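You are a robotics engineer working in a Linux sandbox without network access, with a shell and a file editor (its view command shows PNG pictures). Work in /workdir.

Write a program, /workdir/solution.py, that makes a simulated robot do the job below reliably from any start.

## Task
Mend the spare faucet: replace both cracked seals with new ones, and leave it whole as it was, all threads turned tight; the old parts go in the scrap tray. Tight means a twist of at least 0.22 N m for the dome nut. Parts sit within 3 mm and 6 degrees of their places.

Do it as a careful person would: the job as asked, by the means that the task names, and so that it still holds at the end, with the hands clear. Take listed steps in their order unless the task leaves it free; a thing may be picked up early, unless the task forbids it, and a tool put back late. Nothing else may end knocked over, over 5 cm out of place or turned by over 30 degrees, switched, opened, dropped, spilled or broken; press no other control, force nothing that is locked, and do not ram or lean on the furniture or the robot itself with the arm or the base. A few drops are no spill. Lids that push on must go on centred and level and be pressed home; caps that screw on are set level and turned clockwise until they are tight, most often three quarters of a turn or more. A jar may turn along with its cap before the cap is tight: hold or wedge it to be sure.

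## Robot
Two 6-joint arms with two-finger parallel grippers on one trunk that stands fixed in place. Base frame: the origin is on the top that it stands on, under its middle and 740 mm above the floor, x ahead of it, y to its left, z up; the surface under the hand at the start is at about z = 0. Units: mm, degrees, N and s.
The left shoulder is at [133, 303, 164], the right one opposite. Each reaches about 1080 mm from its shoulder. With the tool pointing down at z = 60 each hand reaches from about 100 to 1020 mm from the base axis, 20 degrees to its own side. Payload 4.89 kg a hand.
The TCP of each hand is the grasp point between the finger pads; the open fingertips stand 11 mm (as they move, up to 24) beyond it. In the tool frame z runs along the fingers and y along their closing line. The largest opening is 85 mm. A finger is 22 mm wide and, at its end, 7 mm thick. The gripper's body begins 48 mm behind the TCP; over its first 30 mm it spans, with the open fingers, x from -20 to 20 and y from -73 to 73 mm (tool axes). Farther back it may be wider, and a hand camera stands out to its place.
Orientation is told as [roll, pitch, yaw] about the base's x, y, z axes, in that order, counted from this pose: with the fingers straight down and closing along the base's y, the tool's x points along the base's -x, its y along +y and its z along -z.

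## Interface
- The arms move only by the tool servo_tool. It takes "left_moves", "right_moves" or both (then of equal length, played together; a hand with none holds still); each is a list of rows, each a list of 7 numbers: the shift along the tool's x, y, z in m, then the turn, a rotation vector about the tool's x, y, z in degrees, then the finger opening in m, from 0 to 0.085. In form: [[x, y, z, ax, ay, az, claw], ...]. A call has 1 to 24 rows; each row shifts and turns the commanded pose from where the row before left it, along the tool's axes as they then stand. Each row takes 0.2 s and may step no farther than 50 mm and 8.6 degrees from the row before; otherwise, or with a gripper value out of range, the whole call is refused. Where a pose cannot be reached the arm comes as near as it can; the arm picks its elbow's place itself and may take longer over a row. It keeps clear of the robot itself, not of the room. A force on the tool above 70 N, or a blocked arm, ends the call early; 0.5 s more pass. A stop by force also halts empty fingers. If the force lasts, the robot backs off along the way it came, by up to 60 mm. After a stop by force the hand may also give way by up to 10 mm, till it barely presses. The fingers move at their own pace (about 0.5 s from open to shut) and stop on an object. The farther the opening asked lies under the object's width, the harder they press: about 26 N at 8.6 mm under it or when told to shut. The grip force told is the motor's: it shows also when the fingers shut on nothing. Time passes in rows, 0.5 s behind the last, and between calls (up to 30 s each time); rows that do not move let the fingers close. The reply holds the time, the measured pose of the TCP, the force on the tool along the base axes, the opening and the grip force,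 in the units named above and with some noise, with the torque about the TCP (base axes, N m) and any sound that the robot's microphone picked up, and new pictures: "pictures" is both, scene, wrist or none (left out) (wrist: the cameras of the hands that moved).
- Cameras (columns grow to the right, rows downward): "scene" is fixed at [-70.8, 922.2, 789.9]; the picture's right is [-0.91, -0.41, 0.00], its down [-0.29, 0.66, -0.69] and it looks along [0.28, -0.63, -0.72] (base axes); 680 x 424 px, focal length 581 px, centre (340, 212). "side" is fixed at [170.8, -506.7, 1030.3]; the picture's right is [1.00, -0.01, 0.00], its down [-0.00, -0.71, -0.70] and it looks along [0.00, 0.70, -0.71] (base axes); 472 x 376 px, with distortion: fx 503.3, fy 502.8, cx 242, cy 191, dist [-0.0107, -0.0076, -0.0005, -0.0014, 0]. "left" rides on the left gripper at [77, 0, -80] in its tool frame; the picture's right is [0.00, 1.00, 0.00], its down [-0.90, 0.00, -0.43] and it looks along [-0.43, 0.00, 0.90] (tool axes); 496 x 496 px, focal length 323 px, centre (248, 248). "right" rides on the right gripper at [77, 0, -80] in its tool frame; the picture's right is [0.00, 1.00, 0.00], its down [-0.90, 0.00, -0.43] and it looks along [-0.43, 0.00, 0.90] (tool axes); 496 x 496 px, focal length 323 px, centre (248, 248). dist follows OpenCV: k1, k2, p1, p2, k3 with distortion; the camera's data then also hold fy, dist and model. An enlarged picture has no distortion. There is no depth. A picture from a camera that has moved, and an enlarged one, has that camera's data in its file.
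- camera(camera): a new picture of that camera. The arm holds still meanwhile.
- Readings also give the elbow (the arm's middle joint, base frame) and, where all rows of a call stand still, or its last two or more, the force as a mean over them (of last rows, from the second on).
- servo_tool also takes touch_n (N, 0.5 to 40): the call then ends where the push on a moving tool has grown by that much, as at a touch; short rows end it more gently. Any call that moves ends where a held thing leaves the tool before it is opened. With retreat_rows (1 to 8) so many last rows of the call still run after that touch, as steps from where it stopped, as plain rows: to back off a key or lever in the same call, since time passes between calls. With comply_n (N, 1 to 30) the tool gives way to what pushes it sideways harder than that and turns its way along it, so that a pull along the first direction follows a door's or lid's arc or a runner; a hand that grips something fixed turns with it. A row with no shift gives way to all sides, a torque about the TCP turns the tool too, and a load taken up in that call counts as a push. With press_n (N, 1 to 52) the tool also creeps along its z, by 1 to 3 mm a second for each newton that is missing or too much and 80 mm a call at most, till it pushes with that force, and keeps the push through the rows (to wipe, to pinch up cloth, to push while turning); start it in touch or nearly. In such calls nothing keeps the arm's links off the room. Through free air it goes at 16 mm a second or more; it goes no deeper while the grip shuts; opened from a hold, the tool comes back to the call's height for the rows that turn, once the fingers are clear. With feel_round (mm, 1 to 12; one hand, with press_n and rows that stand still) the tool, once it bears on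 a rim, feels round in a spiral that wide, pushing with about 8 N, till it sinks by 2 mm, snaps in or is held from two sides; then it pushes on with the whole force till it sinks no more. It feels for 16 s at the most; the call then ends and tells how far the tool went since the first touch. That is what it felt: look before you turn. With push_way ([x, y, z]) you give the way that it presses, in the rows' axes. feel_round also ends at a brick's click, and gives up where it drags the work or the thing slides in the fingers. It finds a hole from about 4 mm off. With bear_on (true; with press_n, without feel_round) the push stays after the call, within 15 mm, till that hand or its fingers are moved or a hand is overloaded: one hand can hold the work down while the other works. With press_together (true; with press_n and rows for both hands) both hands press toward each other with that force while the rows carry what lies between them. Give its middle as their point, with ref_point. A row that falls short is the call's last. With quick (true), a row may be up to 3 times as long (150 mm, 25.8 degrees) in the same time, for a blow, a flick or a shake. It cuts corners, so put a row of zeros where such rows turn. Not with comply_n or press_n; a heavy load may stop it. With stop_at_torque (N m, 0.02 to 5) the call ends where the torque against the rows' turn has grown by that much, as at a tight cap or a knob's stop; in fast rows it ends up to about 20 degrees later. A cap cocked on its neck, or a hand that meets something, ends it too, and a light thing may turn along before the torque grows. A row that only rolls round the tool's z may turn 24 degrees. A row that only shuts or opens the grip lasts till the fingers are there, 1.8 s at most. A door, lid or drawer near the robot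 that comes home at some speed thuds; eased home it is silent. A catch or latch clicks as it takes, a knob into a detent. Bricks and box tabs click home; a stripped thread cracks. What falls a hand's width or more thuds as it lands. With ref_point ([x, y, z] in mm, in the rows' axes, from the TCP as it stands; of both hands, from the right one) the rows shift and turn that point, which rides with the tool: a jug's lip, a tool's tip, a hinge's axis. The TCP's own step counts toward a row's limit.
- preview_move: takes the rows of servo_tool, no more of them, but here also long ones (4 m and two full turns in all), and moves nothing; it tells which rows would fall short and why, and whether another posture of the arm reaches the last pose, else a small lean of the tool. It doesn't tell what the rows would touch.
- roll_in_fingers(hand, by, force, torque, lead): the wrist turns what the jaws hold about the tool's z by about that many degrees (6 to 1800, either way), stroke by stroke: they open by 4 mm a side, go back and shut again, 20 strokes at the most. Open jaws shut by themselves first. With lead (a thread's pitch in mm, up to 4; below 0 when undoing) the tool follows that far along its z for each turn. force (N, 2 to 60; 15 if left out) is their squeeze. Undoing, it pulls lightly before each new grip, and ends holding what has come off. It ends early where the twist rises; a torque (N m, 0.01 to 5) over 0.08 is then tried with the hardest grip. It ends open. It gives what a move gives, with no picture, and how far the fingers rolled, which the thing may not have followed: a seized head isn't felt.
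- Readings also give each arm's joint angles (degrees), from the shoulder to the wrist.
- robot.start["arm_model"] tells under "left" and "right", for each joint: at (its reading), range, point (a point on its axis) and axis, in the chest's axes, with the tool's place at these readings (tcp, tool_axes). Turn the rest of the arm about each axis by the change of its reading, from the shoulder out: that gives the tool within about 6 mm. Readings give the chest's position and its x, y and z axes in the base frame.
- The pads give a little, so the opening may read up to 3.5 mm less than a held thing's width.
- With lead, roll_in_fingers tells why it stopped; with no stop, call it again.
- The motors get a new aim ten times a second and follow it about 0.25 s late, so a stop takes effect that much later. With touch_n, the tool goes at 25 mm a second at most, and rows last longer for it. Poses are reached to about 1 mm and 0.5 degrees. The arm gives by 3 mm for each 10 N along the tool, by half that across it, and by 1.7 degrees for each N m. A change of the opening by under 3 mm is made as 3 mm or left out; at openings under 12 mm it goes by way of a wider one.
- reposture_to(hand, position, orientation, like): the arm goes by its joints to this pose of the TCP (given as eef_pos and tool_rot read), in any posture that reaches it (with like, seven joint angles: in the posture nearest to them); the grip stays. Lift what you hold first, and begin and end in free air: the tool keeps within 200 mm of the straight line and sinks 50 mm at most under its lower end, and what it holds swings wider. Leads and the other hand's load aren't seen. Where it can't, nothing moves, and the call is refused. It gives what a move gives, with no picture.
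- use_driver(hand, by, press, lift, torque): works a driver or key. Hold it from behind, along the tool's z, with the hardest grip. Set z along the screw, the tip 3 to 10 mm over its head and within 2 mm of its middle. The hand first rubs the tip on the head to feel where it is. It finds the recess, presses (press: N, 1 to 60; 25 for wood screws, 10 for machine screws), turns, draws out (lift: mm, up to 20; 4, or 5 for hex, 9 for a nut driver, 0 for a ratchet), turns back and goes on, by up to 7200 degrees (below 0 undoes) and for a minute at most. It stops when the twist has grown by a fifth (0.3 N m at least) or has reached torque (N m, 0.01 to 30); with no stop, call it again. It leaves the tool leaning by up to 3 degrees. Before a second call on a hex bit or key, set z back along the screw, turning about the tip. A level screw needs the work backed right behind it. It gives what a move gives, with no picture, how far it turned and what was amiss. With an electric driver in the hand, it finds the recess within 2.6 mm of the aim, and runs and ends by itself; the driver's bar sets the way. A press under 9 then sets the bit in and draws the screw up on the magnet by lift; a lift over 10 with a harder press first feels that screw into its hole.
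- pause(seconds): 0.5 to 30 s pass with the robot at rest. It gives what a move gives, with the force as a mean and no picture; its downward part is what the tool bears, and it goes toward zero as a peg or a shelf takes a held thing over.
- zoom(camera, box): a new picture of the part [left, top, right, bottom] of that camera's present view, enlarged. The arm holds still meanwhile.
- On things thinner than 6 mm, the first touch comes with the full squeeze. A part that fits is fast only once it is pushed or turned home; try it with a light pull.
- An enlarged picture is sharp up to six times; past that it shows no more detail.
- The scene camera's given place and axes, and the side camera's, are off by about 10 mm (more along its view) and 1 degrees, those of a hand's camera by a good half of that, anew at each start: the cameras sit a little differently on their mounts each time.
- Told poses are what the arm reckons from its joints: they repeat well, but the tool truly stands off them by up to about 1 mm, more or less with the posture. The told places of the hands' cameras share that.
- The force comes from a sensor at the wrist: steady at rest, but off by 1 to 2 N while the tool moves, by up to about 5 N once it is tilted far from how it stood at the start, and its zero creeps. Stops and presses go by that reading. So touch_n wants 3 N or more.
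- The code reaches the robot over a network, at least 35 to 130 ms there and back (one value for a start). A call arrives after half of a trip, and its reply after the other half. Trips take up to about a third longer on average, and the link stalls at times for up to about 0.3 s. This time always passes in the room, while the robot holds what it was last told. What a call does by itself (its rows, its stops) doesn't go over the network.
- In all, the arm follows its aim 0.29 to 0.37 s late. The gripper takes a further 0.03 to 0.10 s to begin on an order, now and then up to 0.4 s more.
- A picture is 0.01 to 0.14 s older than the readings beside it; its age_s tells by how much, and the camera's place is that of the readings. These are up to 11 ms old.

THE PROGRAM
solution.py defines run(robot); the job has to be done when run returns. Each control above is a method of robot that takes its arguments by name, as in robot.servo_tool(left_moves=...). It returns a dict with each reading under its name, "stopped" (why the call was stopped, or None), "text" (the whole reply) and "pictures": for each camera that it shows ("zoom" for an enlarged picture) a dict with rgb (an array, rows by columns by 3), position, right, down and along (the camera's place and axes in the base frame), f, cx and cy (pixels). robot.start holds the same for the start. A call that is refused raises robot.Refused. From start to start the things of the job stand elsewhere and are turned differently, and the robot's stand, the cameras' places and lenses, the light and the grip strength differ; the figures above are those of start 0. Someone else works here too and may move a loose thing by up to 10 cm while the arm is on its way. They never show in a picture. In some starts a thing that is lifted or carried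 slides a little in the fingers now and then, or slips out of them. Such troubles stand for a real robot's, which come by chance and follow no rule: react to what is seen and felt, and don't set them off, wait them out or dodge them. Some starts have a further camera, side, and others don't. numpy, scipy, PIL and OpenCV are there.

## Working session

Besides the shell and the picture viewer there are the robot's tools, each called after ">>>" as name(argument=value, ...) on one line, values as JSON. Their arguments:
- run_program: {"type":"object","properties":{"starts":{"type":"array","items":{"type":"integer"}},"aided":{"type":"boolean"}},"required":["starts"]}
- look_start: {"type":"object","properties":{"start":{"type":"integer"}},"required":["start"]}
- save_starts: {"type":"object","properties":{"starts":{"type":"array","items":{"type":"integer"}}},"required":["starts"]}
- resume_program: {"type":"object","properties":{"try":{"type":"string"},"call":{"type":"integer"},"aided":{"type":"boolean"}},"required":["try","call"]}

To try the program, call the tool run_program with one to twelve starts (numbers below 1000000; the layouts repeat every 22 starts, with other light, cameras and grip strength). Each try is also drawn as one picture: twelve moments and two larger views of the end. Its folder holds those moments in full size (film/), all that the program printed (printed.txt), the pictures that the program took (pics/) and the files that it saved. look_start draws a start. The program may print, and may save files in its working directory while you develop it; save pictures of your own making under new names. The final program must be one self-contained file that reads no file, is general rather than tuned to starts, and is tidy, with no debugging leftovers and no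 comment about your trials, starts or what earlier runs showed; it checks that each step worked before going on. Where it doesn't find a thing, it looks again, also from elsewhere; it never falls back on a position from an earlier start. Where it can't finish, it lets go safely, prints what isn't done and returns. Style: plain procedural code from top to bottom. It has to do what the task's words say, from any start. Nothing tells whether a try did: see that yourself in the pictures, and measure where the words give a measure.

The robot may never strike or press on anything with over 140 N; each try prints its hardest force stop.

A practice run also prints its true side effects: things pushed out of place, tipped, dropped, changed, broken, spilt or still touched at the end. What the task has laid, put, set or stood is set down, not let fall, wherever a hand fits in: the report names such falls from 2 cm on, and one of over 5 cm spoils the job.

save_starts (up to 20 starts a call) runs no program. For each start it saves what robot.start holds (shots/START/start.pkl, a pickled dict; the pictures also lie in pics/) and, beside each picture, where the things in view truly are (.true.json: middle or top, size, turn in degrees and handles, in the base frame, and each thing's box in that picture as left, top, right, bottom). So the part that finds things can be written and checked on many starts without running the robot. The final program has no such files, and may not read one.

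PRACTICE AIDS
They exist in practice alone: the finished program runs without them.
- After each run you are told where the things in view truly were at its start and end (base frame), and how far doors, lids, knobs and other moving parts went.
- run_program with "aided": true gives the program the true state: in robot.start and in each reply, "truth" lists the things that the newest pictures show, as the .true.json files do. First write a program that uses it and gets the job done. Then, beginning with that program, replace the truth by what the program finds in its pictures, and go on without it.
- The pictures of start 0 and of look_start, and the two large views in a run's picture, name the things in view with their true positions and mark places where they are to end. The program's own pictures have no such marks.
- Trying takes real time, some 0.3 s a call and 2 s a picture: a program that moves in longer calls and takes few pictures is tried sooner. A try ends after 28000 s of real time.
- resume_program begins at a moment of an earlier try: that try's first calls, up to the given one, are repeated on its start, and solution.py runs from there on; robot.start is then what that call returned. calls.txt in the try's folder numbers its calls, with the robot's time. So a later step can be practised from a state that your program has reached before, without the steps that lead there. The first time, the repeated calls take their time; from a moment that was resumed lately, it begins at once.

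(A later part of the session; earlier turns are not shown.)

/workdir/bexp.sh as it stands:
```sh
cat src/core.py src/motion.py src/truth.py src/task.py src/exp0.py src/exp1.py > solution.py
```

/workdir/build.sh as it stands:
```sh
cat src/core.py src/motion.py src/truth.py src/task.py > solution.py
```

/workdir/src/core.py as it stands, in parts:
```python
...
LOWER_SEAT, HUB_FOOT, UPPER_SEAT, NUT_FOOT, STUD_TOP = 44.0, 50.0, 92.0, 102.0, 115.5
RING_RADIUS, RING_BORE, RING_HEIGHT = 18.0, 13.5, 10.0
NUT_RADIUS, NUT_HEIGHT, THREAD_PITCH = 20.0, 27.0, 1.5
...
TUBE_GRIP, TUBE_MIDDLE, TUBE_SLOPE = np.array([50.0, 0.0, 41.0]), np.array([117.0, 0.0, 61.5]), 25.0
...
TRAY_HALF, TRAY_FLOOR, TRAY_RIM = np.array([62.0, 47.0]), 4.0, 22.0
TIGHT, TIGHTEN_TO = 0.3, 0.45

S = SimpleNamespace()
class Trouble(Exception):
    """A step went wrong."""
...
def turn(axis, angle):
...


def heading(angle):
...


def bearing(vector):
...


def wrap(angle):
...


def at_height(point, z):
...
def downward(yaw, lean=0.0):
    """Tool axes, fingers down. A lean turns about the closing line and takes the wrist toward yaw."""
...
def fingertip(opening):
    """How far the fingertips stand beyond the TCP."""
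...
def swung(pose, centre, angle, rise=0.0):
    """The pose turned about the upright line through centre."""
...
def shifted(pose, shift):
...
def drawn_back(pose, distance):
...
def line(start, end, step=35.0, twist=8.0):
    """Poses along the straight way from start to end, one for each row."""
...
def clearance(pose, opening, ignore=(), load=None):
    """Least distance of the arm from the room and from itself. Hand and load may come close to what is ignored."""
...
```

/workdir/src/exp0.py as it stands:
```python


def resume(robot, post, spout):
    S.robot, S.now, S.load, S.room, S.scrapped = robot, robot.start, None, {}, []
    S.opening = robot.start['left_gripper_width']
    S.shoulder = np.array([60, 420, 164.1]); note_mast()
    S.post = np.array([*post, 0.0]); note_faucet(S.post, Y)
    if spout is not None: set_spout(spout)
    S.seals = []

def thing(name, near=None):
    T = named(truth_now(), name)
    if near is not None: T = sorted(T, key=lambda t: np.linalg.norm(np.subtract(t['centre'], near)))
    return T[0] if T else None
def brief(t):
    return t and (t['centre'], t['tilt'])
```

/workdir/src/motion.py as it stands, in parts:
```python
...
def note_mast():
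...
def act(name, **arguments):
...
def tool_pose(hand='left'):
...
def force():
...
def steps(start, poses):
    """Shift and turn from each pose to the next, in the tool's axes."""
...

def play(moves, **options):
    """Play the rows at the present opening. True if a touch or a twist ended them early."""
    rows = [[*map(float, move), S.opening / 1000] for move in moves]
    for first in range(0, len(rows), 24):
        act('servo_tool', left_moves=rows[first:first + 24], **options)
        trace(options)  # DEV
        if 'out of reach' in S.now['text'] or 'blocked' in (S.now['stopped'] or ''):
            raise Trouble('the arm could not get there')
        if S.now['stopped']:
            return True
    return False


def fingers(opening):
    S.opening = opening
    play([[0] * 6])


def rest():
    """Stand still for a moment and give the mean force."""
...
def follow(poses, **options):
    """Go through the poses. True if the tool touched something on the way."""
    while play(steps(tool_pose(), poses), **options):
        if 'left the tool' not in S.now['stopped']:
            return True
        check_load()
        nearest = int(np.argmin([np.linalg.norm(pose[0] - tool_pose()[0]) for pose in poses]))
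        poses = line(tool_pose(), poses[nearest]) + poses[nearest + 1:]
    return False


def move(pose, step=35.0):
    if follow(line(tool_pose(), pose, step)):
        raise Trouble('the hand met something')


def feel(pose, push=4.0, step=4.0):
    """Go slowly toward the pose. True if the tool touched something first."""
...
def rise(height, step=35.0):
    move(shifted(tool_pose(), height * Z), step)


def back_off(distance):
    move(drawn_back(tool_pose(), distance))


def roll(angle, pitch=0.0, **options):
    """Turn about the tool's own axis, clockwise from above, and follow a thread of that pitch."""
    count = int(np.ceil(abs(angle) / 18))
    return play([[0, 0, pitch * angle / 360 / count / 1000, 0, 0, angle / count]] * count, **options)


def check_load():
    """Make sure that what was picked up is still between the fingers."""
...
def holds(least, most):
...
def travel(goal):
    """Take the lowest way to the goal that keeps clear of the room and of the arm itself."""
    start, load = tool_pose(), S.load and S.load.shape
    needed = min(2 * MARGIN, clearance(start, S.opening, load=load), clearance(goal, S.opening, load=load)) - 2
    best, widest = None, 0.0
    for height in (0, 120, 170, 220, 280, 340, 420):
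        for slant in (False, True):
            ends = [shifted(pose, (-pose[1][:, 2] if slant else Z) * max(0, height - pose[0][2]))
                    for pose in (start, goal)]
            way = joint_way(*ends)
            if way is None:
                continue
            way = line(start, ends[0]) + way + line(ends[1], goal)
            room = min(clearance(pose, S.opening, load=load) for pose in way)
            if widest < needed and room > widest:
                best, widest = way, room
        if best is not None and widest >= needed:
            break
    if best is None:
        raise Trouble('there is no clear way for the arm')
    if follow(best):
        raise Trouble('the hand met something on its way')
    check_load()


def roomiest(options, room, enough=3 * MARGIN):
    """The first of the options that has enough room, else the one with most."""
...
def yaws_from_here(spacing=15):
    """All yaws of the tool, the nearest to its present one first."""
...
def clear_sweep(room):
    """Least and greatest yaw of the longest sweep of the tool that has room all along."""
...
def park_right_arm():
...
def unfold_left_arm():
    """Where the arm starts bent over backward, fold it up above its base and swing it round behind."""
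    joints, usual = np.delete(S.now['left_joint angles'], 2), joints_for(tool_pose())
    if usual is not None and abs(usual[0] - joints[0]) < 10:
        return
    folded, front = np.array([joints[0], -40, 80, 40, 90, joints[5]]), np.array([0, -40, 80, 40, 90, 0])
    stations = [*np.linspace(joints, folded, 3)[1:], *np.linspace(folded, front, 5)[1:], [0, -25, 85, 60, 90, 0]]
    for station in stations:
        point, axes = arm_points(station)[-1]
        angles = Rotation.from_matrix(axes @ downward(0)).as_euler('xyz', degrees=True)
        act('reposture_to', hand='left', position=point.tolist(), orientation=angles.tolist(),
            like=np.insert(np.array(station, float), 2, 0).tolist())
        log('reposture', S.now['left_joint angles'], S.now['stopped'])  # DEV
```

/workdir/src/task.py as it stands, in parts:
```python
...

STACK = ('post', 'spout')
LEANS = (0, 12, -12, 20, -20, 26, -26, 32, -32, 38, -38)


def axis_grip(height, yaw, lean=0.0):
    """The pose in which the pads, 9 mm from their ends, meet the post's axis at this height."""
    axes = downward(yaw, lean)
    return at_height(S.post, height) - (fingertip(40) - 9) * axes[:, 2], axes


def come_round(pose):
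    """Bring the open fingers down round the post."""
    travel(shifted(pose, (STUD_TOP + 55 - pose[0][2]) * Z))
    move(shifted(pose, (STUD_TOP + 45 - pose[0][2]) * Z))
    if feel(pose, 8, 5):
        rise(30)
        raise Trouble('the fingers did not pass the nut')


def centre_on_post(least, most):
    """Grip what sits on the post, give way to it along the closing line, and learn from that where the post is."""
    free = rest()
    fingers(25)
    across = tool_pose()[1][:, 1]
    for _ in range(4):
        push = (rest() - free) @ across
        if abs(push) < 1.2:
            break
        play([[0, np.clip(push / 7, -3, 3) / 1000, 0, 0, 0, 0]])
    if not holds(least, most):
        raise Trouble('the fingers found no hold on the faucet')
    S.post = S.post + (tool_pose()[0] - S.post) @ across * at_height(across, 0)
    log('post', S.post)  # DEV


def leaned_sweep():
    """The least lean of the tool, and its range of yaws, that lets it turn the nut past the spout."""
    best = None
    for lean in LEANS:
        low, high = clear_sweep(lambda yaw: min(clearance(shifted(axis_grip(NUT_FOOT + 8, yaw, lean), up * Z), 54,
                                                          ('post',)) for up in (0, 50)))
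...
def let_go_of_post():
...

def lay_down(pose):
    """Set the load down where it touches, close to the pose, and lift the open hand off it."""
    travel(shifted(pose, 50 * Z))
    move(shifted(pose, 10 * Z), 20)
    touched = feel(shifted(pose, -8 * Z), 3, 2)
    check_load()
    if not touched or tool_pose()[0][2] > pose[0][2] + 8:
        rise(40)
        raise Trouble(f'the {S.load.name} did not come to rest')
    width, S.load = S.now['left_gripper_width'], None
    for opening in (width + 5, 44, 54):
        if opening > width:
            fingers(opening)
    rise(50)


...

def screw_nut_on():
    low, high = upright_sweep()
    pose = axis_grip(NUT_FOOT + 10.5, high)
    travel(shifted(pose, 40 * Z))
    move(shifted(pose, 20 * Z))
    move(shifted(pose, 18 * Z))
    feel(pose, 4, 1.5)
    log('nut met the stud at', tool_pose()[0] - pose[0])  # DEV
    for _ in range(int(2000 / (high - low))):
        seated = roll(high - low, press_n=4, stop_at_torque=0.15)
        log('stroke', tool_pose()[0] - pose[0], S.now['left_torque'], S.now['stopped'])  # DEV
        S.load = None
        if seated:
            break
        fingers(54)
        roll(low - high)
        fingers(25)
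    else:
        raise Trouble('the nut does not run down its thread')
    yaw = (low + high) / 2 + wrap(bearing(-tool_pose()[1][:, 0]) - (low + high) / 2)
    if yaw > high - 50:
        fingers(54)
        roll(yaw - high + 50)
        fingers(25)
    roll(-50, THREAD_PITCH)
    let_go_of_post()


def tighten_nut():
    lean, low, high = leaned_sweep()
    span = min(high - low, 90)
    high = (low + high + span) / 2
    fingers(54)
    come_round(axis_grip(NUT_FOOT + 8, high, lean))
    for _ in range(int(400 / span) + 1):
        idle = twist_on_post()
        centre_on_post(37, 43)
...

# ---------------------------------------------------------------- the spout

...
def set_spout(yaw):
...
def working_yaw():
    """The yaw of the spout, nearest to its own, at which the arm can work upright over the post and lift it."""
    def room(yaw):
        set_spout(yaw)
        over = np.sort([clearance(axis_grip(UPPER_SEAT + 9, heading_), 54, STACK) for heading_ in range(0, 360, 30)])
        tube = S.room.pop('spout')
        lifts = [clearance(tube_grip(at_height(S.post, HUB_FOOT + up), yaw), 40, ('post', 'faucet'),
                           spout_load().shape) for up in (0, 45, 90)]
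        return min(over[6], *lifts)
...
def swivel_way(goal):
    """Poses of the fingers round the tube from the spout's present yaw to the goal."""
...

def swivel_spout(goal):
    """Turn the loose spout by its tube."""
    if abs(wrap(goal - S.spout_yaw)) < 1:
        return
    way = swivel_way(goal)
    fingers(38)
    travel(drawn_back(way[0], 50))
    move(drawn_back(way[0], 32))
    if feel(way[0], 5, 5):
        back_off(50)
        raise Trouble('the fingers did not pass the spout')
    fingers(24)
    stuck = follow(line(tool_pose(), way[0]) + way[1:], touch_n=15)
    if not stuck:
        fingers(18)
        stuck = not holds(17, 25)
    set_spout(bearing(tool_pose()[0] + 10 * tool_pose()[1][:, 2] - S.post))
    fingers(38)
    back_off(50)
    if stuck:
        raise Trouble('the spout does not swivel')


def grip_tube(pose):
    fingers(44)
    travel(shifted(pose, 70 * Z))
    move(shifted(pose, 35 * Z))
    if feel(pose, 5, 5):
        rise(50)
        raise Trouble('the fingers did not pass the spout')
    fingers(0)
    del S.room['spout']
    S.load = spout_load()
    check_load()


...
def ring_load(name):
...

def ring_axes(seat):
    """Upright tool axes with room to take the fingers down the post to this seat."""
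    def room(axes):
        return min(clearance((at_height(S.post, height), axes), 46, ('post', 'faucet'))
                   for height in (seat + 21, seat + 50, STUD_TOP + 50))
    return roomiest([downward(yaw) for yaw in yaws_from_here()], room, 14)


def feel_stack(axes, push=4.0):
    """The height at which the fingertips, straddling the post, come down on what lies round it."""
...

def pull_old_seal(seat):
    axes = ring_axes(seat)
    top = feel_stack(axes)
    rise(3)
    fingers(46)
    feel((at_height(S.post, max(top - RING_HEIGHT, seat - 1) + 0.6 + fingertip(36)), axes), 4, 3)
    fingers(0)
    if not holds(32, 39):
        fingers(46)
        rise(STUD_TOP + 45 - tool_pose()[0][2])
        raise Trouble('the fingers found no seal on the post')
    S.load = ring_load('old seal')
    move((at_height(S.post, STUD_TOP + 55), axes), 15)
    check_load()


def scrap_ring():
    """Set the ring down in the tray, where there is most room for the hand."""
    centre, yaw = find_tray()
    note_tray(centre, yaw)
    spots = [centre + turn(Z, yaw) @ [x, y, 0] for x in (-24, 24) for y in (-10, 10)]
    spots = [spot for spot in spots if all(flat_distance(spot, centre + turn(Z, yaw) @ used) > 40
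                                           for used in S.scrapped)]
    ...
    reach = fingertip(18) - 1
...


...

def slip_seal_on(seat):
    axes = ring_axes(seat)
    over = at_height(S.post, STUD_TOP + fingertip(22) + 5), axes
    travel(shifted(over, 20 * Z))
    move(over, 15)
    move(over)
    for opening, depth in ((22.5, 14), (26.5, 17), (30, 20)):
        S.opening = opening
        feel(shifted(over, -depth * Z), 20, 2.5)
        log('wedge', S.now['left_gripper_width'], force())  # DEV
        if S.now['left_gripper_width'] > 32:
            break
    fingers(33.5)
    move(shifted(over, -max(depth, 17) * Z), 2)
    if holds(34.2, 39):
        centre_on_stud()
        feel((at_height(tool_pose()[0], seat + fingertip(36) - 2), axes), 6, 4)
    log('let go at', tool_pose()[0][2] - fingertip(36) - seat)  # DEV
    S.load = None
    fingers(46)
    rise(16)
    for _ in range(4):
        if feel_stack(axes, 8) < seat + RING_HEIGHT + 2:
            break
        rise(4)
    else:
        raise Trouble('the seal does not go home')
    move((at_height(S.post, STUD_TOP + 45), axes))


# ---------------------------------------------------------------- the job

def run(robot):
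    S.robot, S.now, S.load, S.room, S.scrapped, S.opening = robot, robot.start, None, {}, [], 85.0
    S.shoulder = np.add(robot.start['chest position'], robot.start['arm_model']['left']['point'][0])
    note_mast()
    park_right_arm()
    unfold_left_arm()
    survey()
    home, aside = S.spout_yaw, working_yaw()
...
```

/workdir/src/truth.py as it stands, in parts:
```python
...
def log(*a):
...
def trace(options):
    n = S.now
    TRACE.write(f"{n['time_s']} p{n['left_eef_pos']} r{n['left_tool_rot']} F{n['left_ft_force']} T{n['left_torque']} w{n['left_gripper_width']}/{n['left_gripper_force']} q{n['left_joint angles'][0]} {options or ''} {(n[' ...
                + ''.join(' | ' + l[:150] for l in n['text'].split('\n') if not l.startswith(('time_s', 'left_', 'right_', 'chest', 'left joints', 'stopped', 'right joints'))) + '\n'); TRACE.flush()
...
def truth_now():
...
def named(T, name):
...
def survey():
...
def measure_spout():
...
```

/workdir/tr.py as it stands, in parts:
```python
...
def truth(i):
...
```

```bash
cd /workdir && tail -12 runs/038_start2/trace.txt | cut -c1-250; grep -n -B4 -A9 "wedge" runs/038_start2/trace.txt | sed -n 1,16p | cut -c1-250
```

```text
408.6 p[400.1, 640.5, 97.9] r[-0.1, 0.0, -89.7] F[-1.5, 0.5, 0.0] T[-0.07, -0.21, -0.01] w48.0/0.0 q-52.2  
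# pick [400.0, 641.0, 0.0] lean 0.00
410.3 p[400.1, 641.1, 39.9] r[-0.2, -0.1, -90.2] F[-0.6, 0.0, 0.7] T[0.01, -0.07, 0.0] w48.0/0.1 q-52.3  
413.4 p[400.4, 641.2, 21.5] r[0.2, 0.2, -90.2] F[-1.0, 1.4, 0.9] T[-0.18, -0.13, 0.02] w48.0/0.2 q-52.4 {'touch_n': 3} stopped in row 12 (left hand): the force on the tool changed by as muc
# table at -1.18
414.4 p[400.1, 641.3, 24.2] r[0.3, 0.2, -90.2] F[-0.6, 0.8, 0.9] T[-0.11, -0.08, -0.01] w48.0/0.0 q-52.4  
415.9 p[400.2, 641.4, 24.6] r[0.3, 0.2, -90.2] F[-0.8, 0.1, 1.3] T[-0.03, -0.1, -0.02] w22.9/4.4 q-52.4  
417.3 p[400.0, 641.2, 74.0] r[0.3, 0.2, -90.2] F[-1.4, 0.1, -0.2] T[-0.01, -0.19, 0.0] w22.9/3.9 q-52.4  
420.0 p[255.9, 519.7, 163.5] r[0.0, 0.0, -89.8] F[-0.8, 0.9, 0.8] T[-0.11, -0.12, 0.0] w22.9/3.7 q-64.6  
421.2 p[254.4, 519.7, 144.3] r[0.0, -0.1, -89.8] F[-0.9, 0.7, 0.3] T[-0.1, -0.11, 0.02] w22.9/4.4 q-65.0  
422.3 p[255.2, 519.9, 143.8] r[0.0, -0.1, -90.3] F[-0.7, 0.3, 0.1] T[-0.03, -0.11, 0.01] w22.9/3.9 q-64.8  
425.2 p[255.0, 519.3, 129.0] r[0.0, 0.4, -89.9] F[-0.8, 1.0, 1.6] T[-0.12, -0.18, 0.01] w22.3/0.2 q-64.4 {'touch_n': 20} stopped in row 6 (left hand): the held thing left the tool; the comman
24-264.9 p[254.7, 518.9, 163.6] r[0.0, 0.0, -90.1] F[-1.0, 0.5, 0.5] T[-0.06, -0.12, -0.01] w23.9/3.2 q-64.7  
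25-266.2 p[255.3, 520.4, 143.9] r[0.0, -0.1, -90.1] F[-1.3, 0.3, 0.2] T[-0.03, -0.17, 0.0] w23.9/3.2 q-64.8  
26-267.2 p[255.0, 518.7, 143.9] r[0.0, 0.0, -89.6] F[-0.7, 0.2, 0.2] T[-0.01, -0.08, 0.01] w23.9/4.0 q-64.7  
27-269.9 p[255.0, 519.7, 129.1] r[0.1, 0.0, -90.1] F[-0.8, 0.1, 0.5] T[0.0, -0.09, 0.0] w34.4/28.1 q-64.8 {'touch_n': 20} 
28:# wedge 34.40 [-0.8, 0.1, 0.5]
29-271.6 p[255.0, 519.7, 129.0] r[0.1, 0.0, -90.1] F[-1.0, 0.4, 0.3] T[-0.05, -0.12, 0.0] w34.1/0.1 q-64.8  
30-273.0 p[255.2, 519.8, 127.0] r[0.1, 0.0, -90.1] F[-0.7, 0.1, -0.3] T[-0.01, -0.08, 0.01] w34.1/0.0 q-64.8  
31-# let go at 12.70
32-274.2 p[255.3, 519.7, 127.0] r[0.1, 0.0, -90.1] F[-0.6, -0.1, -0.3] T[0.0, -0.06, 0.01] w45.9/0.1 q-64.8  
33-275.2 p[255.3, 519.6, 142.6] r[0.1, 0.1, -90.1] F[-1.1, 0.5, -0.8] T[-0.05, -0.13, -0.01] w45.9/0.0 q-64.8  
34-276.5 p[255.3, 519.6, 142.6] r[0.1, 0.0, -90.1] F[-1.0, 0.5, -1.0] T[-0.05, -0.13, -0.01] w27.9/0.1 q-64.8  
35-278.6 p[255.3, 520.0, 126.1] r[0.0, 0.0, -90.1] F[-0.6, -0.7, 2.6] T[-0.07, -0.11, 0.02] w27.9/0.5 q-64.8 {'touch_n': 8} stopped in row 7 (left hand): the force on the tool changed by as much
36-# stack 103.30
37-279.6 p[254.5, 519.5, 159.9] r[0.1, 0.1, -90.1] F[-0.6, 0.3, 0.1] T[-0.03, -0.07, 0.0] w27.9/0.1 q-65.1  
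--
61-316.6 p[255.3, 519.8, 163.1] r[0.0, 0.0, -90.1] F[-1.2, 0.4, 0.1] T[-0.03, -0.15, 0.0] w23.6/3.1 q-64.7  
```

```bash
cd /workdir && cat > src/exp1.py <<'EOF'

def run(robot):
    resume(robot, (255.0, 620.05), -114)
    fingers(54)
    come_round(axis_grip(NUT_FOOT + 8, 150))
    def samples(n=6):
        out = []
        for _ in range(n):
            play([[0] * 6]); out.append(S.now['left_torque'][2])
        return np.array(out)
    np.set_printoptions(precision=2)
    print('idle', samples(4), thing('dome nut')['yaw'])
    fingers(0)
    print('grip', samples(4), S.now['left_gripper_force'])
    for k in range(14):
        roll(20 if k < 2 else 8, THREAD_PITCH)
        s = samples()
        act('pause', seconds=1); p = S.now['left_torque'][2]
        print(round(S.now['left_tool_rot'][2], 1), thing('dome nut')['yaw'], thing('swivel spout')['yaw'], s, round(s.mean(), 2), 'pause', p, force(), S.now['left_gripper_width'])
    print(S.now['text'][-300:])
EOF
sh bexp.sh
```

```text
(no output)
```

>>> resume_program(try="runs/034_start7", call=251, aided=true)

```text
start 7: the program ran to its end; ended at 568 s after 154 calls; force stops 0; side effects: fix nut is still touched; picture: runs/039_start7/film.png
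truly, at the start (base frame, mm): seal middle [336.0, 232.0, 5.0], turned -139.0 degrees; swivel spout middle [226.0, 555.0, 89.0], turned -114.0 degrees; seal middle [325.0, 151.0, 5.0], turned 162.0 degrees; dome nut middle [255.0, 620.0, 115.0], turned -90.0 degrees; cracked seal middle [255.0, 620.0, 97.0], turned -90.0 degrees; fix scrap top [255.0, 396.0, 4.0], turned 82.0 degrees; vent cap middle [315.0, -75.0, 8.0], turned -90.0 degrees; seedling pot middle [313.0, -155.0, 24.0], turned -90.0 degrees; seedling pot middle [240.0, -115.0, 24.0], turned -90.0 degrees; spares block middle [250.0, 145.0, 10.0], turned -90.0 degrees; seedling pot middle [240.0, -195.0, 24.0], turned -90.0 degrees; leaflet middle [524.0, 312.0, 133.0], turned -103.0 degrees; seedling pot middle [313.0, -235.0, 24.0], turned -90.0 degrees
truly, at the end (base frame, mm): seal middle [256.0, 620.0, 97.0], turned -161.0 degrees; swivel spout middle [226.0, 555.0, 89.0], turned -115.0 degrees; seal middle [255.0, 619.0, 49.0], turned 164.0 degrees; dome nut middle [255.0, 620.0, 115.0], turned -159.0 degrees; cracked seal middle [262.0, 369.0, 9.0], turned 134.0 degrees; cracked seal middle [267.0, 428.0, 9.0], turned -92.0 degrees; fix scrap top [255.0, 394.0, 4.0], turned 82.0 degrees; scrap tray middle [255.0, 394.0, 11.0], turned 82.0 degrees; leaflet middle [524.0, 312.0, 133.0], turned -103.0 degrees; leaflet middle [630.0, -400.0, 133.0], turned -90.0 degrees; seedling pot middle [313.0, -235.0, 24.0], turned -90.0 degrees; propagator trough middle [270.0, -440.0, 30.0], turned -90.0 degrees; seedling pot middle [240.0, -275.0, 24.0], turned -90.0 degrees; pot deck middle [435.0, -225.0, 13.0], turned -90.0 degrees
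idle [ 0.    0.   -0.01 -0.01] -99.0
grip [ 0.   -0.01 -0.01  0.02] 32.9
130.2 -120.0 -115.0 [-0.01  0.02  0.02  0.    0.03  0.01] 0.01 pause 0.01 [-3.2 -2.   1.3] 39.6
110.1 -140.0 -115.0 [0.05 0.18 0.1  0.08 0.1  0.05] 0.09 pause 0.02 [-2.4 -1.8  0.8] 39.6
102.2 -148.0 -115.0 [ 0.14 -0.01 -0.01  0.15  0.26  0.12] 0.11 pause 0.15 [-2.6 -2.3  0.7] 39.6
94.4 -154.0 -115.0 [ 0.19  0.04 -0.01  0.17  0.39  0.15] 0.16 pause 0.34 [-3.7 -1.4  0.3] 39.6
86.4 -155.0 -115.0 [ 0.01  0.23  0.21 -0.05  0.15 -0.19] 0.06 pause -0.17 [ 1.2 -0.1  0.7] 40.0
77.9 -154.0 -115.0 [ 0.15 -0.01 -0.29 -0.14  0.09 -0.02] -0.04 pause -0.09 [0.3 0.5 0. ] 39.6
70.2 -155.0 -115.0 [ 0.04 -0.08 -0.12 -0.35 -0.06  0.24] -0.06 pause 0.02 [0.8 1.1 0.1] 39.2
62.5 -158.0 -115.0 [0.45 0.49 0.42 0.16 0.   0.37] 0.31 pause 0.07 [ 1.6  0.2 -0.2] 39.6
54.3 -159.0 -115.0 [ 0.12 -0.12  0.29 -0.14 -0.15  0.1 ] 0.02 pause 0.3 [ 0.8 -0.9 -0.2] 40.0
46.0 -158.0 -115.0 [ 0.17 -0.35 -0.13  0.16  0.09 -0.07] -0.02 pause -0.11 [ 0.5 -0.5  0.5] 39.6
38.0 -158.0 -115.0 [ 0.02 -0.04 -0.03 -0.47  0.24 -0.29] -0.1 pause -0.39 [ 1.3 -1.3 -0.2] 39.6
30.4 -159.0 -115.0 [0.39 0.05 0.28 0.36 0.34 0.06] 0.25 pause -0.06 [ 2.6 -4.6  1.6] 39.6
22.2 -159.0 -115.0 [0.23 0.1  0.19 0.1  0.13 0.18] 0.16 pause 0.11 [ 2.2 -2.2 -0.3] 40.0
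14.1 -159.0 -115.0 [-0.06  0.06 -0.22 -0.18  0.05 -0.31] -0.11 pause -0.08 [ 3.  -2.6 -0.5] 39.6
3, 0.74, 0.07]
right_torque: [-0.12, 0.05, 0.02]
right_gripper_width: 85.1
right_gripper_force: 0.1
right_joint angles: [-13.3, -23.2, 0.0, 95.7, 72.6, 90.0, -13.2]
right_elbow: [-101.2, -375.1, 555.1]
chest position: [0.0, -0.1, 164.0]
chest axes: [[1.0, 0.0, 0.0], [0.0, 1.0, 0.0], [0.0, 0.0, 1.0]]
```

```bash
cd /workdir && cat > src/exp1.py <<'EOF'

def run(robot):
    resume(robot, (255.0, 620.05), -114)
    fingers(54)
    come_round(axis_grip(NUT_FOOT + 8, 150))
    def samples(n=5):
        out = []
        for _ in range(n):
            play([[0] * 6]); out.append(S.now['left_torque'][2])
        return np.array(out)
    np.set_printoptions(precision=2)
    yaw = lambda: thing('dome nut')['yaw']
    def extra(): return ' | '.join(l[:260] for l in S.now['text'].split('\n') if not l.startswith(('time_s', 'left_', 'right_', 'chest')))
    def reset(h):
        fingers(54); move(axis_grip(h, 100)); fingers(0)
        for _ in range(3):
            d = -120 - yaw()
            if abs(d) < 4: break
            roll(-d, THREAD_PITCH)
        fingers(54); move(axis_grip(h, 150)); fingers(0)
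    for h in (NUT_FOOT + 1.5, NUT_FOOT + 10):
        for tq in (0.15, 0.25, 0.4, 0.6):
            reset(h); y0 = yaw()
            play([[0, 0, 0.0000125, 0, 0, 3]] * 24, stop_at_torque=tq)
            print('h', h, 'stop_at', tq, 'turned', round(150 - S.now['left_tool_rot'][2]), y0, '->', yaw(), S.now['left_torque'][2], samples(), bool(S.now['stopped']))
        for tq in (0.25, 0.4):
            reset(h); y0 = yaw()
            act('roll_in_fingers', hand='left', by=120, force=30, torque=tq, lead=1.5)
            print('h', h, 'rif', tq, y0, '->', yaw(), S.now['left_tool_rot'], S.now['left_gripper_width'], extra())
EOF
sh bexp.sh
```

```text
(no output)
```

>>> resume_program(try="runs/034_start7", call=251, aided=true)

```text
start 7: the program ran to its end; ended at 696 s after 196 calls; force stops 0; side effects: none; picture: runs/040_start7/film.png
truly, at the start (base frame, mm): seal middle [336.0, 232.0, 5.0], turned -139.0 degrees; swivel spout middle [226.0, 555.0, 89.0], turned -114.0 degrees; seal middle [325.0, 151.0, 5.0], turned 162.0 degrees; dome nut middle [255.0, 620.0, 115.0], turned -90.0 degrees; cracked seal middle [255.0, 620.0, 97.0], turned -90.0 degrees; fix scrap top [255.0, 396.0, 4.0], turned 82.0 degrees; vent cap middle [315.0, -75.0, 8.0], turned -90.0 degrees; seedling pot middle [313.0, -155.0, 24.0], turned -90.0 degrees; seedling pot middle [240.0, -115.0, 24.0], turned -90.0 degrees; spares block middle [250.0, 145.0, 10.0], turned -90.0 degrees; seedling pot middle [240.0, -195.0, 24.0], turned -90.0 degrees; leaflet middle [524.0, 312.0, 133.0], turned -103.0 degrees; seedling pot middle [313.0, -235.0, 24.0], turned -90.0 degrees
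truly, at the end (base frame, mm): seal middle [256.0, 620.0, 97.0], turned -162.0 degrees; swivel spout middle [225.0, 555.0, 89.0], turned -116.0 degrees; dome nut middle [255.0, 620.0, 115.0], turned -154.0 degrees; cracked seal middle [262.0, 369.0, 9.0], turned 134.0 degrees; cracked seal middle [267.0, 428.0, 9.0], turned -92.0 degrees; fix scrap top [255.0, 394.0, 4.0], turned 82.0 degrees; scrap tray middle [255.0, 394.0, 11.0], turned 82.0 degrees; leaflet middle [524.0, 312.0, 133.0], turned -103.0 degrees; leaflet middle [630.0, -400.0, 133.0], turned -90.0 degrees; seedling pot middle [313.0, -235.0, 24.0], turned -90.0 degrees; propagator trough middle [270.0, -440.0, 30.0], turned -90.0 degrees; seedling pot middle [240.0, -275.0, 24.0], turned -90.0 degrees; pot deck middle [435.0, -225.0, 13.0], turned -90.0 degrees
h 103.5 stop_at 0.15 turned 21 -119.0 -> -140.0 -0.08 [-0.12 -0.04  0.03  0.1   0.09] False
h 103.5 stop_at 0.25 turned 26 -120.0 -> -146.0 -0.25 [-0.04  0.04 -0.11  0.07  0.07] False
h 103.5 stop_at 0.4 turned 46 -120.0 -> -152.0 0.05 [ 0.08  0.2  -0.29 -0.36  0.11] False
h 103.5 stop_at 0.6 turned 72 -122.0 -> -154.0 0.16 [-0.32 -0.21  0.05 -0.03 -0.39] False
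h 103.5 rif 0.25 -120.0 -> -149.0 [0.1, 0.1, 107.9] 58.7 fingers rolled: 36.0 | strokes: 2 | stopped: the twist at the wrist rose to the torque asked for
h 103.5 rif 0.4 -120.0 -> -153.0 [0.1, 0.1, 132.9] 58.7 fingers rolled: 41.0 | strokes: 2 | stopped: the twist at the wrist rose to the torque asked for
h 112.0 stop_at 0.15 turned 16 -122.0 -> -137.0 -0.12 [-0.12  0.03  0.09  0.08 -0.03] False
h 112.0 stop_at 0.25 turned 27 -120.0 -> -147.0 -0.28 [-0.19 -0.2   0.09 -0.12  0.  ] False
h 112.0 stop_at 0.4 turned 46 -120.0 -> -151.0 -0.42 [-0.15 -0.31  0.11 -0.06 -0.31] False
h 112.0 stop_at 0.6 turned 52 -120.0 -> -155.0 -0.14 [0.15 0.3  0.29 0.37 0.12] False
h 112.0 rif 0.25 -121.0 -> -148.0 [0.6, 0.0, 108.5] 60.5 fingers rolled: 36.0 | strokes: 2 | stopped: the twist at the wrist rose to the torque asked for
h 112.0 rif 0.4 -120.0 -> -154.0 [0.1, 0.0, 132.5] 59.2 fingers rolled: 41.0 | strokes: 2 | stopped: the twist at the wrist rose to the torque asked for
```

```bash
cd /workdir && cat > src/exp1.py <<'EOF'

def run(robot):
    S.robot, S.now, S.load, S.room, S.scrapped, S.opening = robot, robot.start, None, {}, [], 85.0
    S.shoulder = np.add(robot.start['chest position'], robot.start['arm_model']['left']['point'][0])
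    note_mast(); park_right_arm(); unfold_left_arm(); survey()
    np.set_printoptions(precision=2)
    yaw = lambda: thing('dome nut')['yaw']
    def extra(): return ' | '.join(l[:260] for l in S.now['text'].split('\n') if not l.startswith(('time_s', 'left_', 'right_', 'chest')))
    fingers(54); come_round(axis_grip(NUT_FOOT + 8, 100)); centre_on_post(37, 43); fingers(0)
    for k in range(14):
        roll(-2.5, THREAD_PITCH); a = S.now['left_torque'][2]
        out = []
        for _ in range(4): play([[0] * 6]); out.append(S.now['left_torque'][2])
        print(round(S.now['left_tool_rot'][2] - 100, 1), yaw(), a, np.array(out))
    for tq in (0.1, 0.15, 0.22, 0.3, 0.4, 0.6):
        fingers(54); move(axis_grip(NUT_FOOT + 8, 150))
        act('roll_in_fingers', hand='left', by=120, force=30, torque=tq, lead=1.5); print('rif', tq, yaw(), extra())
    let_go_of_post()
    way = swivel_way(-100); fingers(38); travel(drawn_back(way[0], 50)); move(way[0]); fingers(24)
    for p in way[1:] + way[::-1]:
        follow(line(tool_pose(), p), touch_n=12); f = rest()
        print(round(bearing(tool_pose()[0] - S.post)), round(f @ np.cross(Z, heading(-107)), 1), thing('swivel spout')['yaw'], end='; ')
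    fingers(38); back_off(60); travel(axis_grip(170, 100)); print(yaw())
EOF
sh bexp.sh
```

```text
(no output)
```

>>> run_program(starts=[7], aided=true)

```text
start 7: the program ran to its end; ended at 213 s after 160 calls; force stops 0; side effects: none; picture: runs/041_start7/film.png
truly, at the start (base frame, mm): seal middle [336.0, 232.0, 5.0], turned -139.0 degrees; swivel spout middle [226.0, 555.0, 89.0], turned -114.0 degrees; seal middle [325.0, 151.0, 5.0], turned 162.0 degrees; dome nut middle [255.0, 620.0, 115.0], turned -90.0 degrees; cracked seal middle [255.0, 620.0, 97.0], turned -90.0 degrees; fix scrap top [255.0, 396.0, 4.0], turned 82.0 degrees; vent cap middle [315.0, -75.0, 8.0], turned -90.0 degrees; seedling pot middle [313.0, -155.0, 24.0], turned -90.0 degrees; seedling pot middle [240.0, -115.0, 24.0], turned -90.0 degrees; spares block middle [250.0, 145.0, 10.0], turned -90.0 degrees; seedling pot middle [240.0, -195.0, 24.0], turned -90.0 degrees; leaflet middle [524.0, 312.0, 133.0], turned -103.0 degrees; seedling pot middle [313.0, -235.0, 24.0], turned -90.0 degrees
truly, at the end (base frame, mm): seal middle [336.0, 232.0, 5.0], turned -139.0 degrees; swivel spout middle [228.0, 554.0, 89.0], turned -112.0 degrees; seal middle [325.0, 151.0, 5.0], turned 162.0 degrees; dome nut middle [255.0, 620.0, 115.0], turned -112.0 degrees; cracked seal middle [255.0, 620.0, 97.0], turned -88.0 degrees; fix scrap top [255.0, 396.0, 4.0], turned 82.0 degrees; scrap tray middle [255.0, 396.0, 11.0], turned 82.0 degrees; leaflet middle [524.0, 312.0, 133.0], turned -103.0 degrees; leaflet middle [630.0, -400.0, 133.0], turned -90.0 degrees; seedling pot middle [313.0, -235.0, 24.0], turned -90.0 degrees; propagator trough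 middle [270.0, -440.0, 30.0], turned -90.0 degrees; seedling pot middle [240.0, -275.0, 24.0], turned -90.0 degrees; pot deck middle [435.0, -225.0, 13.0], turned -90.0 degrees
2.7 -88.0 -0.06 [ 0.03  0.13 -0.05  0.12]
5.1 -86.0 -0.09 [ 0.09 -0.07  0.1  -0.06]
7.8 -83.0 -0.09 [-0.01  0.05  0.06 -0.03]
10.1 -81.0 0.02 [-0.08  0.04 -0.07  0.02]
12.7 -79.0 -0.06 [ 0.06  0.02 -0.04  0.06]
15.2 -76.0 -0.01 [ 0.02 -0.03  0.04  0.07]
17.5 -74.0 -0.04 [0.   0.   0.04 0.04]
20.1 -72.0 -0.06 [0.03 0.03 0.03 0.02]
22.8 -69.0 -0.04 [0.   0.06 0.04 0.05]
24.9 -67.0 -0.03 [-0.03 -0.01  0.02  0.01]
27.5 -65.0 -0.06 [ 0.02 -0.04  0.02  0.03]
30.2 -63.0 -0.06 [ 0.04 -0.01 -0.05 -0.01]
32.6 -61.0 0.03 [ 0.04 -0.03  0.03  0.05]
35.3 -58.0 -0.05 [-0.03  0.04  0.    0.  ]
rif 0.1 -88.0 fingers rolled: 26.0 | strokes: 2 | stopped: the twist at the wrist rose to the torque asked for
rif 0.15 -95.0 fingers rolled: 0.0 | strokes: 2 | stopped: the twist at the wrist rose to the torque asked for
rif 0.22 -109.0 fingers rolled: 6.0 | strokes: 2 | stopped: the twist at the wrist rose to the torque asked for
rif 0.3 -111.0 fingers rolled: 0.0 | strokes: 2 | stopped: the twist at the wrist rose to the torque asked for
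rif 0.4 -112.0 fingers rolled: 8.0 | strokes: 2 | stopped: the twist at the wrist rose to the torque asked for
rif 0.6 -113.0 fingers rolled: 55.0 | strokes: 2 | stopped: the twist at the wrist rose to the torque asked for
-111 -4.8 -113.0; -108 -8.2 -110.0; -105 -7.8 -107.0; -102 -7.7 -104.0; -99 -6.9 -101.0; -99 -5.5 -101.0; -101 0.6 -101.0; -104 8.3 -103.0; -108 8.6 -107.0; -110 8.6 -110.0; -113 10.3 -112.0; -112.0
```

```bash
cd /workdir && python3 - <<'EOF'
s=open('src/motion.py').read()
a=s.index("def play(moves"); b=s.index("def fingers(opening)")
s=s[:a]+'''def play(moves, **options):
    """Play the rows at the present opening. True if a touch or a twist ended them early."""
    for first in range(0, len(moves), 24):
        rows = np.array(moves[first:first + 24], float)
        act('servo_tool', left_moves=[[*row, S.opening / 1000] for row in rows.tolist()], **options)
        for row in rows:
            S.aim = S.aim[0] + S.aim[1] @ row[:3] * 1000, S.aim[1] @ turn(row[3:], 1)
        trace(options)  # DEV
        if S.now['stopped'] or 'press_n' in options:
            S.aim = tool_pose()
        if 'out of reach' in S.now['text'] or 'blocked' in (S.now['stopped'] or ''):
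            S.aim = tool_pose()
            raise Trouble('the arm could not get there')
        if S.now['stopped']:
            return True
    return False


'''+s[b:]
s=s.replace("while play(steps(tool_pose(), poses), **options):","while play(steps(S.aim, poses), **options):")
s=s.replace("poses = line(tool_pose(), poses[nearest])","poses = line(S.aim, poses[nearest])")
s=s.replace("follow(line(tool_pose(), pose, step)","follow(line(S.aim, pose, step)")
s=s.replace("move(shifted(tool_pose(), height * Z), step)","move(shifted(S.aim, height * Z), step)")
s=s.replace("move(drawn_back(tool_pose(), distance))","move(drawn_back(S.aim, distance))")
s=s.replace("start, load = tool_pose(), S.load","start, load = S.aim, S.load")
s=s.replace('''        log('reposture', S.now['left_joint angles'], S.now['stopped'])  # DEV''','''        S.aim = tool_pose()
        log('reposture', S.now['left_joint angles'], S.now['stopped'])  # DEV''')
open('src/motion.py','w').write(s)
s=open('src/truth.py').read()
s=s.replace('''q{n['left_joint angles'][0]} {options''','''q{n['left_joint angles'][0]} e{np.round(tool_pose()[0] - S.aim[0], 1).tolist()} {options''')
open('src/truth.py','w').write(s)

s=open('src/task.py').read()
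a=s.index("STACK = "); b=s.index("def lay_down(pose)")
s=s[:a]+'''STACK = ('post', 'spout')


def axis_grip(height, yaw):
    """The upright pose on the post's axis with the fingertips at this height."""
    return at_height(S.post, height + fingertip(40)), downward(yaw)


def come_round(pose):
    """Bring the open fingers down round the post."""
    travel(shifted(pose, (STUD_TOP + 55 - pose[0][2]) * Z))
    move(shifted(pose, (STUD_TOP + 45 - pose[0][2]) * Z))
    if feel(pose, 8, 5):
        raise Trouble('the fingers did not pass the nut')


def grip_fixed(least, most):
    """Grip something that is fixed, and give way to it along the closing line."""
    free = rest()
    fingers(0)
    for _ in range(4):
        push = (rest() - free) @ S.aim[1][:, 1]
        if abs(push) < 1.5:
            break
        play([[0, np.clip(push / 7, -3, 3) / 1000, 0, 0, 0, 0]])
    if not holds(least, most):
        raise Trouble('the fingers found no hold on the faucet')


def grip_nut():
    """Grip the nut on its thread, and learn from that where the post is."""
    grip_fixed(37, 43)
    across = S.aim[1][:, 1]
    S.post = S.post + (tool_pose()[0] - S.post) @ across * at_height(across, 0)
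    log('post', S.post)  # DEV


def nut_sweep():
    """The range of yaws in which the hand can turn the nut."""
    low, high = clear_sweep(lambda yaw: clearance(axis_grip(NUT_FOOT + 1, yaw), 54, ('post',)))
    spare = max(0, high - low - 216) / 2
    if high - low < 40:
        raise Trouble('there is no room to turn the nut')
    return low + spare, high - spare


def wind_to(yaw, sweep, height):
    """Open the fingers round the nut and roll them to a new yaw within the sweep."""
    fingers(54)
    middle = np.mean(sweep)
    roll(wrap(bearing(-S.aim[1][:, 0]) - middle) + middle - yaw)
    move(axis_grip(height, yaw))


def nut_load():
    return SimpleNamespace(name='nut', widths=(37, 43), shape=np.array([[0, 0, 10, NUT_RADIUS + 2]]))


def unscrew_nut():
    low, high = sweep = nut_sweep()
    height = NUT_FOOT + 0.5
    fingers(60)
    come_round(axis_grip(height, low + min(90, high - low)))
    grip_nut()
    for _ in range(int(2000 / (high - low))):
        wind_to(low, sweep, height)
        grip_nut()
        roll(low - high, THREAD_PITCH)
        height += THREAD_PITCH * (high - low) / 360
        if not feel(shifted(S.aim, 4 * Z), 5, 1):
            S.load = nut_load()
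            rise(45, 8)
            return check_load()
    raise Trouble('the nut does not come off')


'''+s[b:]
a=s.index("def screw_nut_on()"); b=s.index("# ---------------------------------------------------------------- the spout")
s=s[:a]+'''def screw_nut_on():
    low, high = sweep = nut_sweep()
    pose = axis_grip(NUT_FOOT + 0.5, high)
    travel(shifted(pose, 40 * Z))
    move(shifted(pose, 18 * Z))
    feel(pose, 4, 1.5)
    log('nut met the stud at', tool_pose()[0] - pose[0])  # DEV
    for _ in range(int(2000 / (high - low))):
        seated = roll(high - low, press_n=4, stop_at_torque=0.2)
        log('stroke', tool_pose()[0] - pose[0], S.now['left_torque'], force(), bool(S.now['stopped']))  # DEV
        S.load = None
        if seated:
            return
        wind_to(high, sweep, max(tool_pose()[0][2] - fingertip(40), NUT_FOOT + 0.5))
        fingers(0)
    raise Trouble('the nut does not run down its thread')


def tighten_nut():
    low, high = sweep = nut_sweep()
    span, firm = min(high - low, 72), 0
    for _ in range(8):
        wind_to(high, sweep, NUT_FOOT + 0.5)
        grip_nut()
        resisted = roll(span, THREAD_PITCH, step=3, stop_at_torque=TIGHTEN_TO)
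        log('tighten', resisted, wrap(high - bearing(-S.aim[1][:, 0])), named(truth_now(), 'dome nut')[0]['yaw'])  # DEV
        firm += resisted
        if resisted:
            roll(30, step=3)
        if firm == 2:
            fingers(54)
            return rise(STUD_TOP + 55 - S.aim[0][2])
    raise Trouble('the nut does not get tight')


'''+s[b:]
a=s.index("def swivel_spout(goal)"); b=s.index("def grip_tube(pose)")
s=s[:a]+'''def held_yaw():
    """The yaw of the spout whose tube lies between the pads."""
    point, axes = tool_pose()
    centre = point + 10 * axes[:, 2] - at_height(S.post, HUB_FOOT)
    return bearing(centre + axes[:, 2] * (TUBE_MIDDLE[2] - centre[2]) / axes[2, 2])


def swivel_spout(goal):
    """Turn the spout by its tube."""
    way = swivel_way(goal)
    fingers(38)
    travel(drawn_back(way[0], 50))
    move(drawn_back(way[0], 32))
    if feel(way[0], 5, 5):
        raise Trouble('the fingers did not pass the spout')
    if S.home is None:
        grip_fixed(17, 25)
        S.home = held_yaw()
        log('home', S.home)  # DEV
    fingers(24)
    stuck = follow(line(S.aim, way[0]) + way[1:], touch_n=25)
    fingers(18)
    for _ in range(3):
        set_spout(held_yaw())
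        log('swivelled', S.spout_yaw, force())  # DEV
        if stuck or not holds(17, 25):
            raise Trouble('the spout does not swivel')
        if abs(wrap(goal - S.spout_yaw)) < 0.4:
            break
        move(swung(S.aim, S.post, wrap(goal - S.spout_yaw)))
    fingers(38)
    back_off(50)


'''+s[b:]
a=s.index("def pull_old_seal(seat)"); b=s.index("def scrap_ring()")
s=s[:a]+'''def pull_old_seal(seat):
    axes = ring_axes(seat)
    fingers(46)
    come_round((at_height(S.post, seat + 0.3 + fingertip(36)), axes))
    fingers(0)
    if not holds(32, 39):
        raise Trouble('the fingers found no seal on the post')
    S.load = ring_load('old seal')
    move((at_height(S.post, STUD_TOP + 12), axes), 8)
    move((at_height(S.post, STUD_TOP + 32), axes), 3)
    move((at_height(S.post, STUD_TOP + 55), axes))
    check_load()


'''+s[b:]
a=s.index("def slip_seal_on(seat)"); b=s.index("# ---------------------------------------------------------------- the job")
s=s[:a]+'''def slip_seal_on(seat):
    axes = ring_axes(seat)
    over = at_height(S.post, STUD_TOP + fingertip(22) + 5), axes
    travel(shifted(over, 20 * Z))
    move(over, 15)
    check_load()
    S.load = None
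    for opening, depth in ((22.5, 14), (26.5, 17), (30, 20)):
        S.opening = opening
        feel(shifted(over, -depth * Z), 20, 2.5)
        log('wedge', S.now['left_gripper_width'], S.now['left_gripper_force'], force(), bool(S.now['stopped']))  # DEV
        if S.now['left_gripper_width'] > 32:
            break
    fingers(30.5)
    if holds(32, 39):
        feel((at_height(S.post, seat + fingertip(36) + 1), axes), 5, 4)
    log('let go at', tool_pose()[0][2] - fingertip(36) - seat, S.now['left_gripper_width'])  # DEV
    fingers(46)
    rise(16)
    for _ in range(5):
        top = feel_stack(axes, 8)
        rise(5)
        if top < seat + RING_HEIGHT + 2.5:
            break
        fingers(50)
        move((at_height(S.post, STUD_TOP + 45), axes))
        axes = ring_axes(seat, axes[:, 1])
        come_round((at_height(S.post, max(top - 10, seat + 0.5) + fingertip(36)), axes))
        fingers(30.5)
        feel((at_height(S.post, seat + fingertip(36) + 1), axes), 5, 4)
        log('regrip', S.now['left_gripper_width'], tool_pose()[0][2] - fingertip(36) - seat)  # DEV
        fingers(46)
        rise(16)
    else:
        raise Trouble('the seal does not go home')
    move((at_height(S.post, STUD_TOP + 45), axes))


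'''+s[b:]
s=s.replace('''def ring_axes(seat):
    """Upright tool axes with room to take the fingers down the post to this seat."""''','''def ring_axes(seat, across=None):
    """Upright tool axes with room to take the fingers down the post to this seat, closing across a line if given."""''')
s=s.replace('''    return roomiest([downward(yaw) for yaw in yaws_from_here()], room, 14)''','''    options = [downward(yaw) for yaw in yaws_from_here()]
    return roomiest(options if across is None else sorted(options, key=lambda axes: abs(axes[:, 1] @ across)), room, 14)''')
s=s.replace("clearance(axis_grip(UPPER_SEAT + 9, heading_), 54, STACK)","clearance(axis_grip(UPPER_SEAT, heading_), 54, STACK)")
s=s[:s.index("def run(robot)")]+'''def run(robot):
    S.robot, S.now, S.load, S.room, S.scrapped, S.opening, S.home = robot, robot.start, None, {}, [], 85.0, None
    S.shoulder = np.add(robot.start['chest position'], robot.start['arm_model']['left']['point'][0])
    S.aim = tool_pose()
    note_mast()
    park_right_arm()
    unfold_left_arm()
    survey()
    try:
      for step in (lambda: swivel_spout(working_yaw()), unscrew_nut, park_nut,
                 lambda: pull_old_seal(UPPER_SEAT), scrap_ring, lift_spout, park_spout,
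                 lambda: pull_old_seal(LOWER_SEAT), scrap_ring, fetch_new_seal, lambda: slip_seal_on(LOWER_SEAT),
                 fetch_spout, seat_spout, fetch_new_seal, lambda: slip_seal_on(UPPER_SEAT),
                 fetch_nut, screw_nut_on, tighten_nut, lambda: swivel_spout(S.home)):
        log('==', step.__name__, S.now['time_s'])  # DEV
        step()
    except Trouble as e:
        print('FAILED', step.__name__, e, S.now['time_s'], tool_pose()[0]); log('FAILED', e)
        return
    rise(60)
    log('end', measure_spout())  # DEV
'''
open('src/task.py','w').write(s)
s=open('src/motion.py').read()
s=s.replace('''def roll(angle, pitch=0.0, **options):''','''def roll(angle, pitch=0.0, step=18.0, **options):''').replace("count = int(np.ceil(abs(angle) / 18))","count = int(abs(angle) / (step + 0.01)) + 1")
open('src/motion.py','w').write(s)
s=open('src/core.py').read()
s=s.replace("TIGHT, TIGHTEN_TO = 0.3, 0.45","TIGHTEN_TO = 0.4")
open('src/core.py','w').write(s)
s=open('src/exp0.py').read().replace("    S.seals = []","    S.seals = []; S.aim = tool_pose(); S.home = -114.")
open('src/exp0.py','w').write(s)
EOF
sh build.sh
```

```text
(no output)
```

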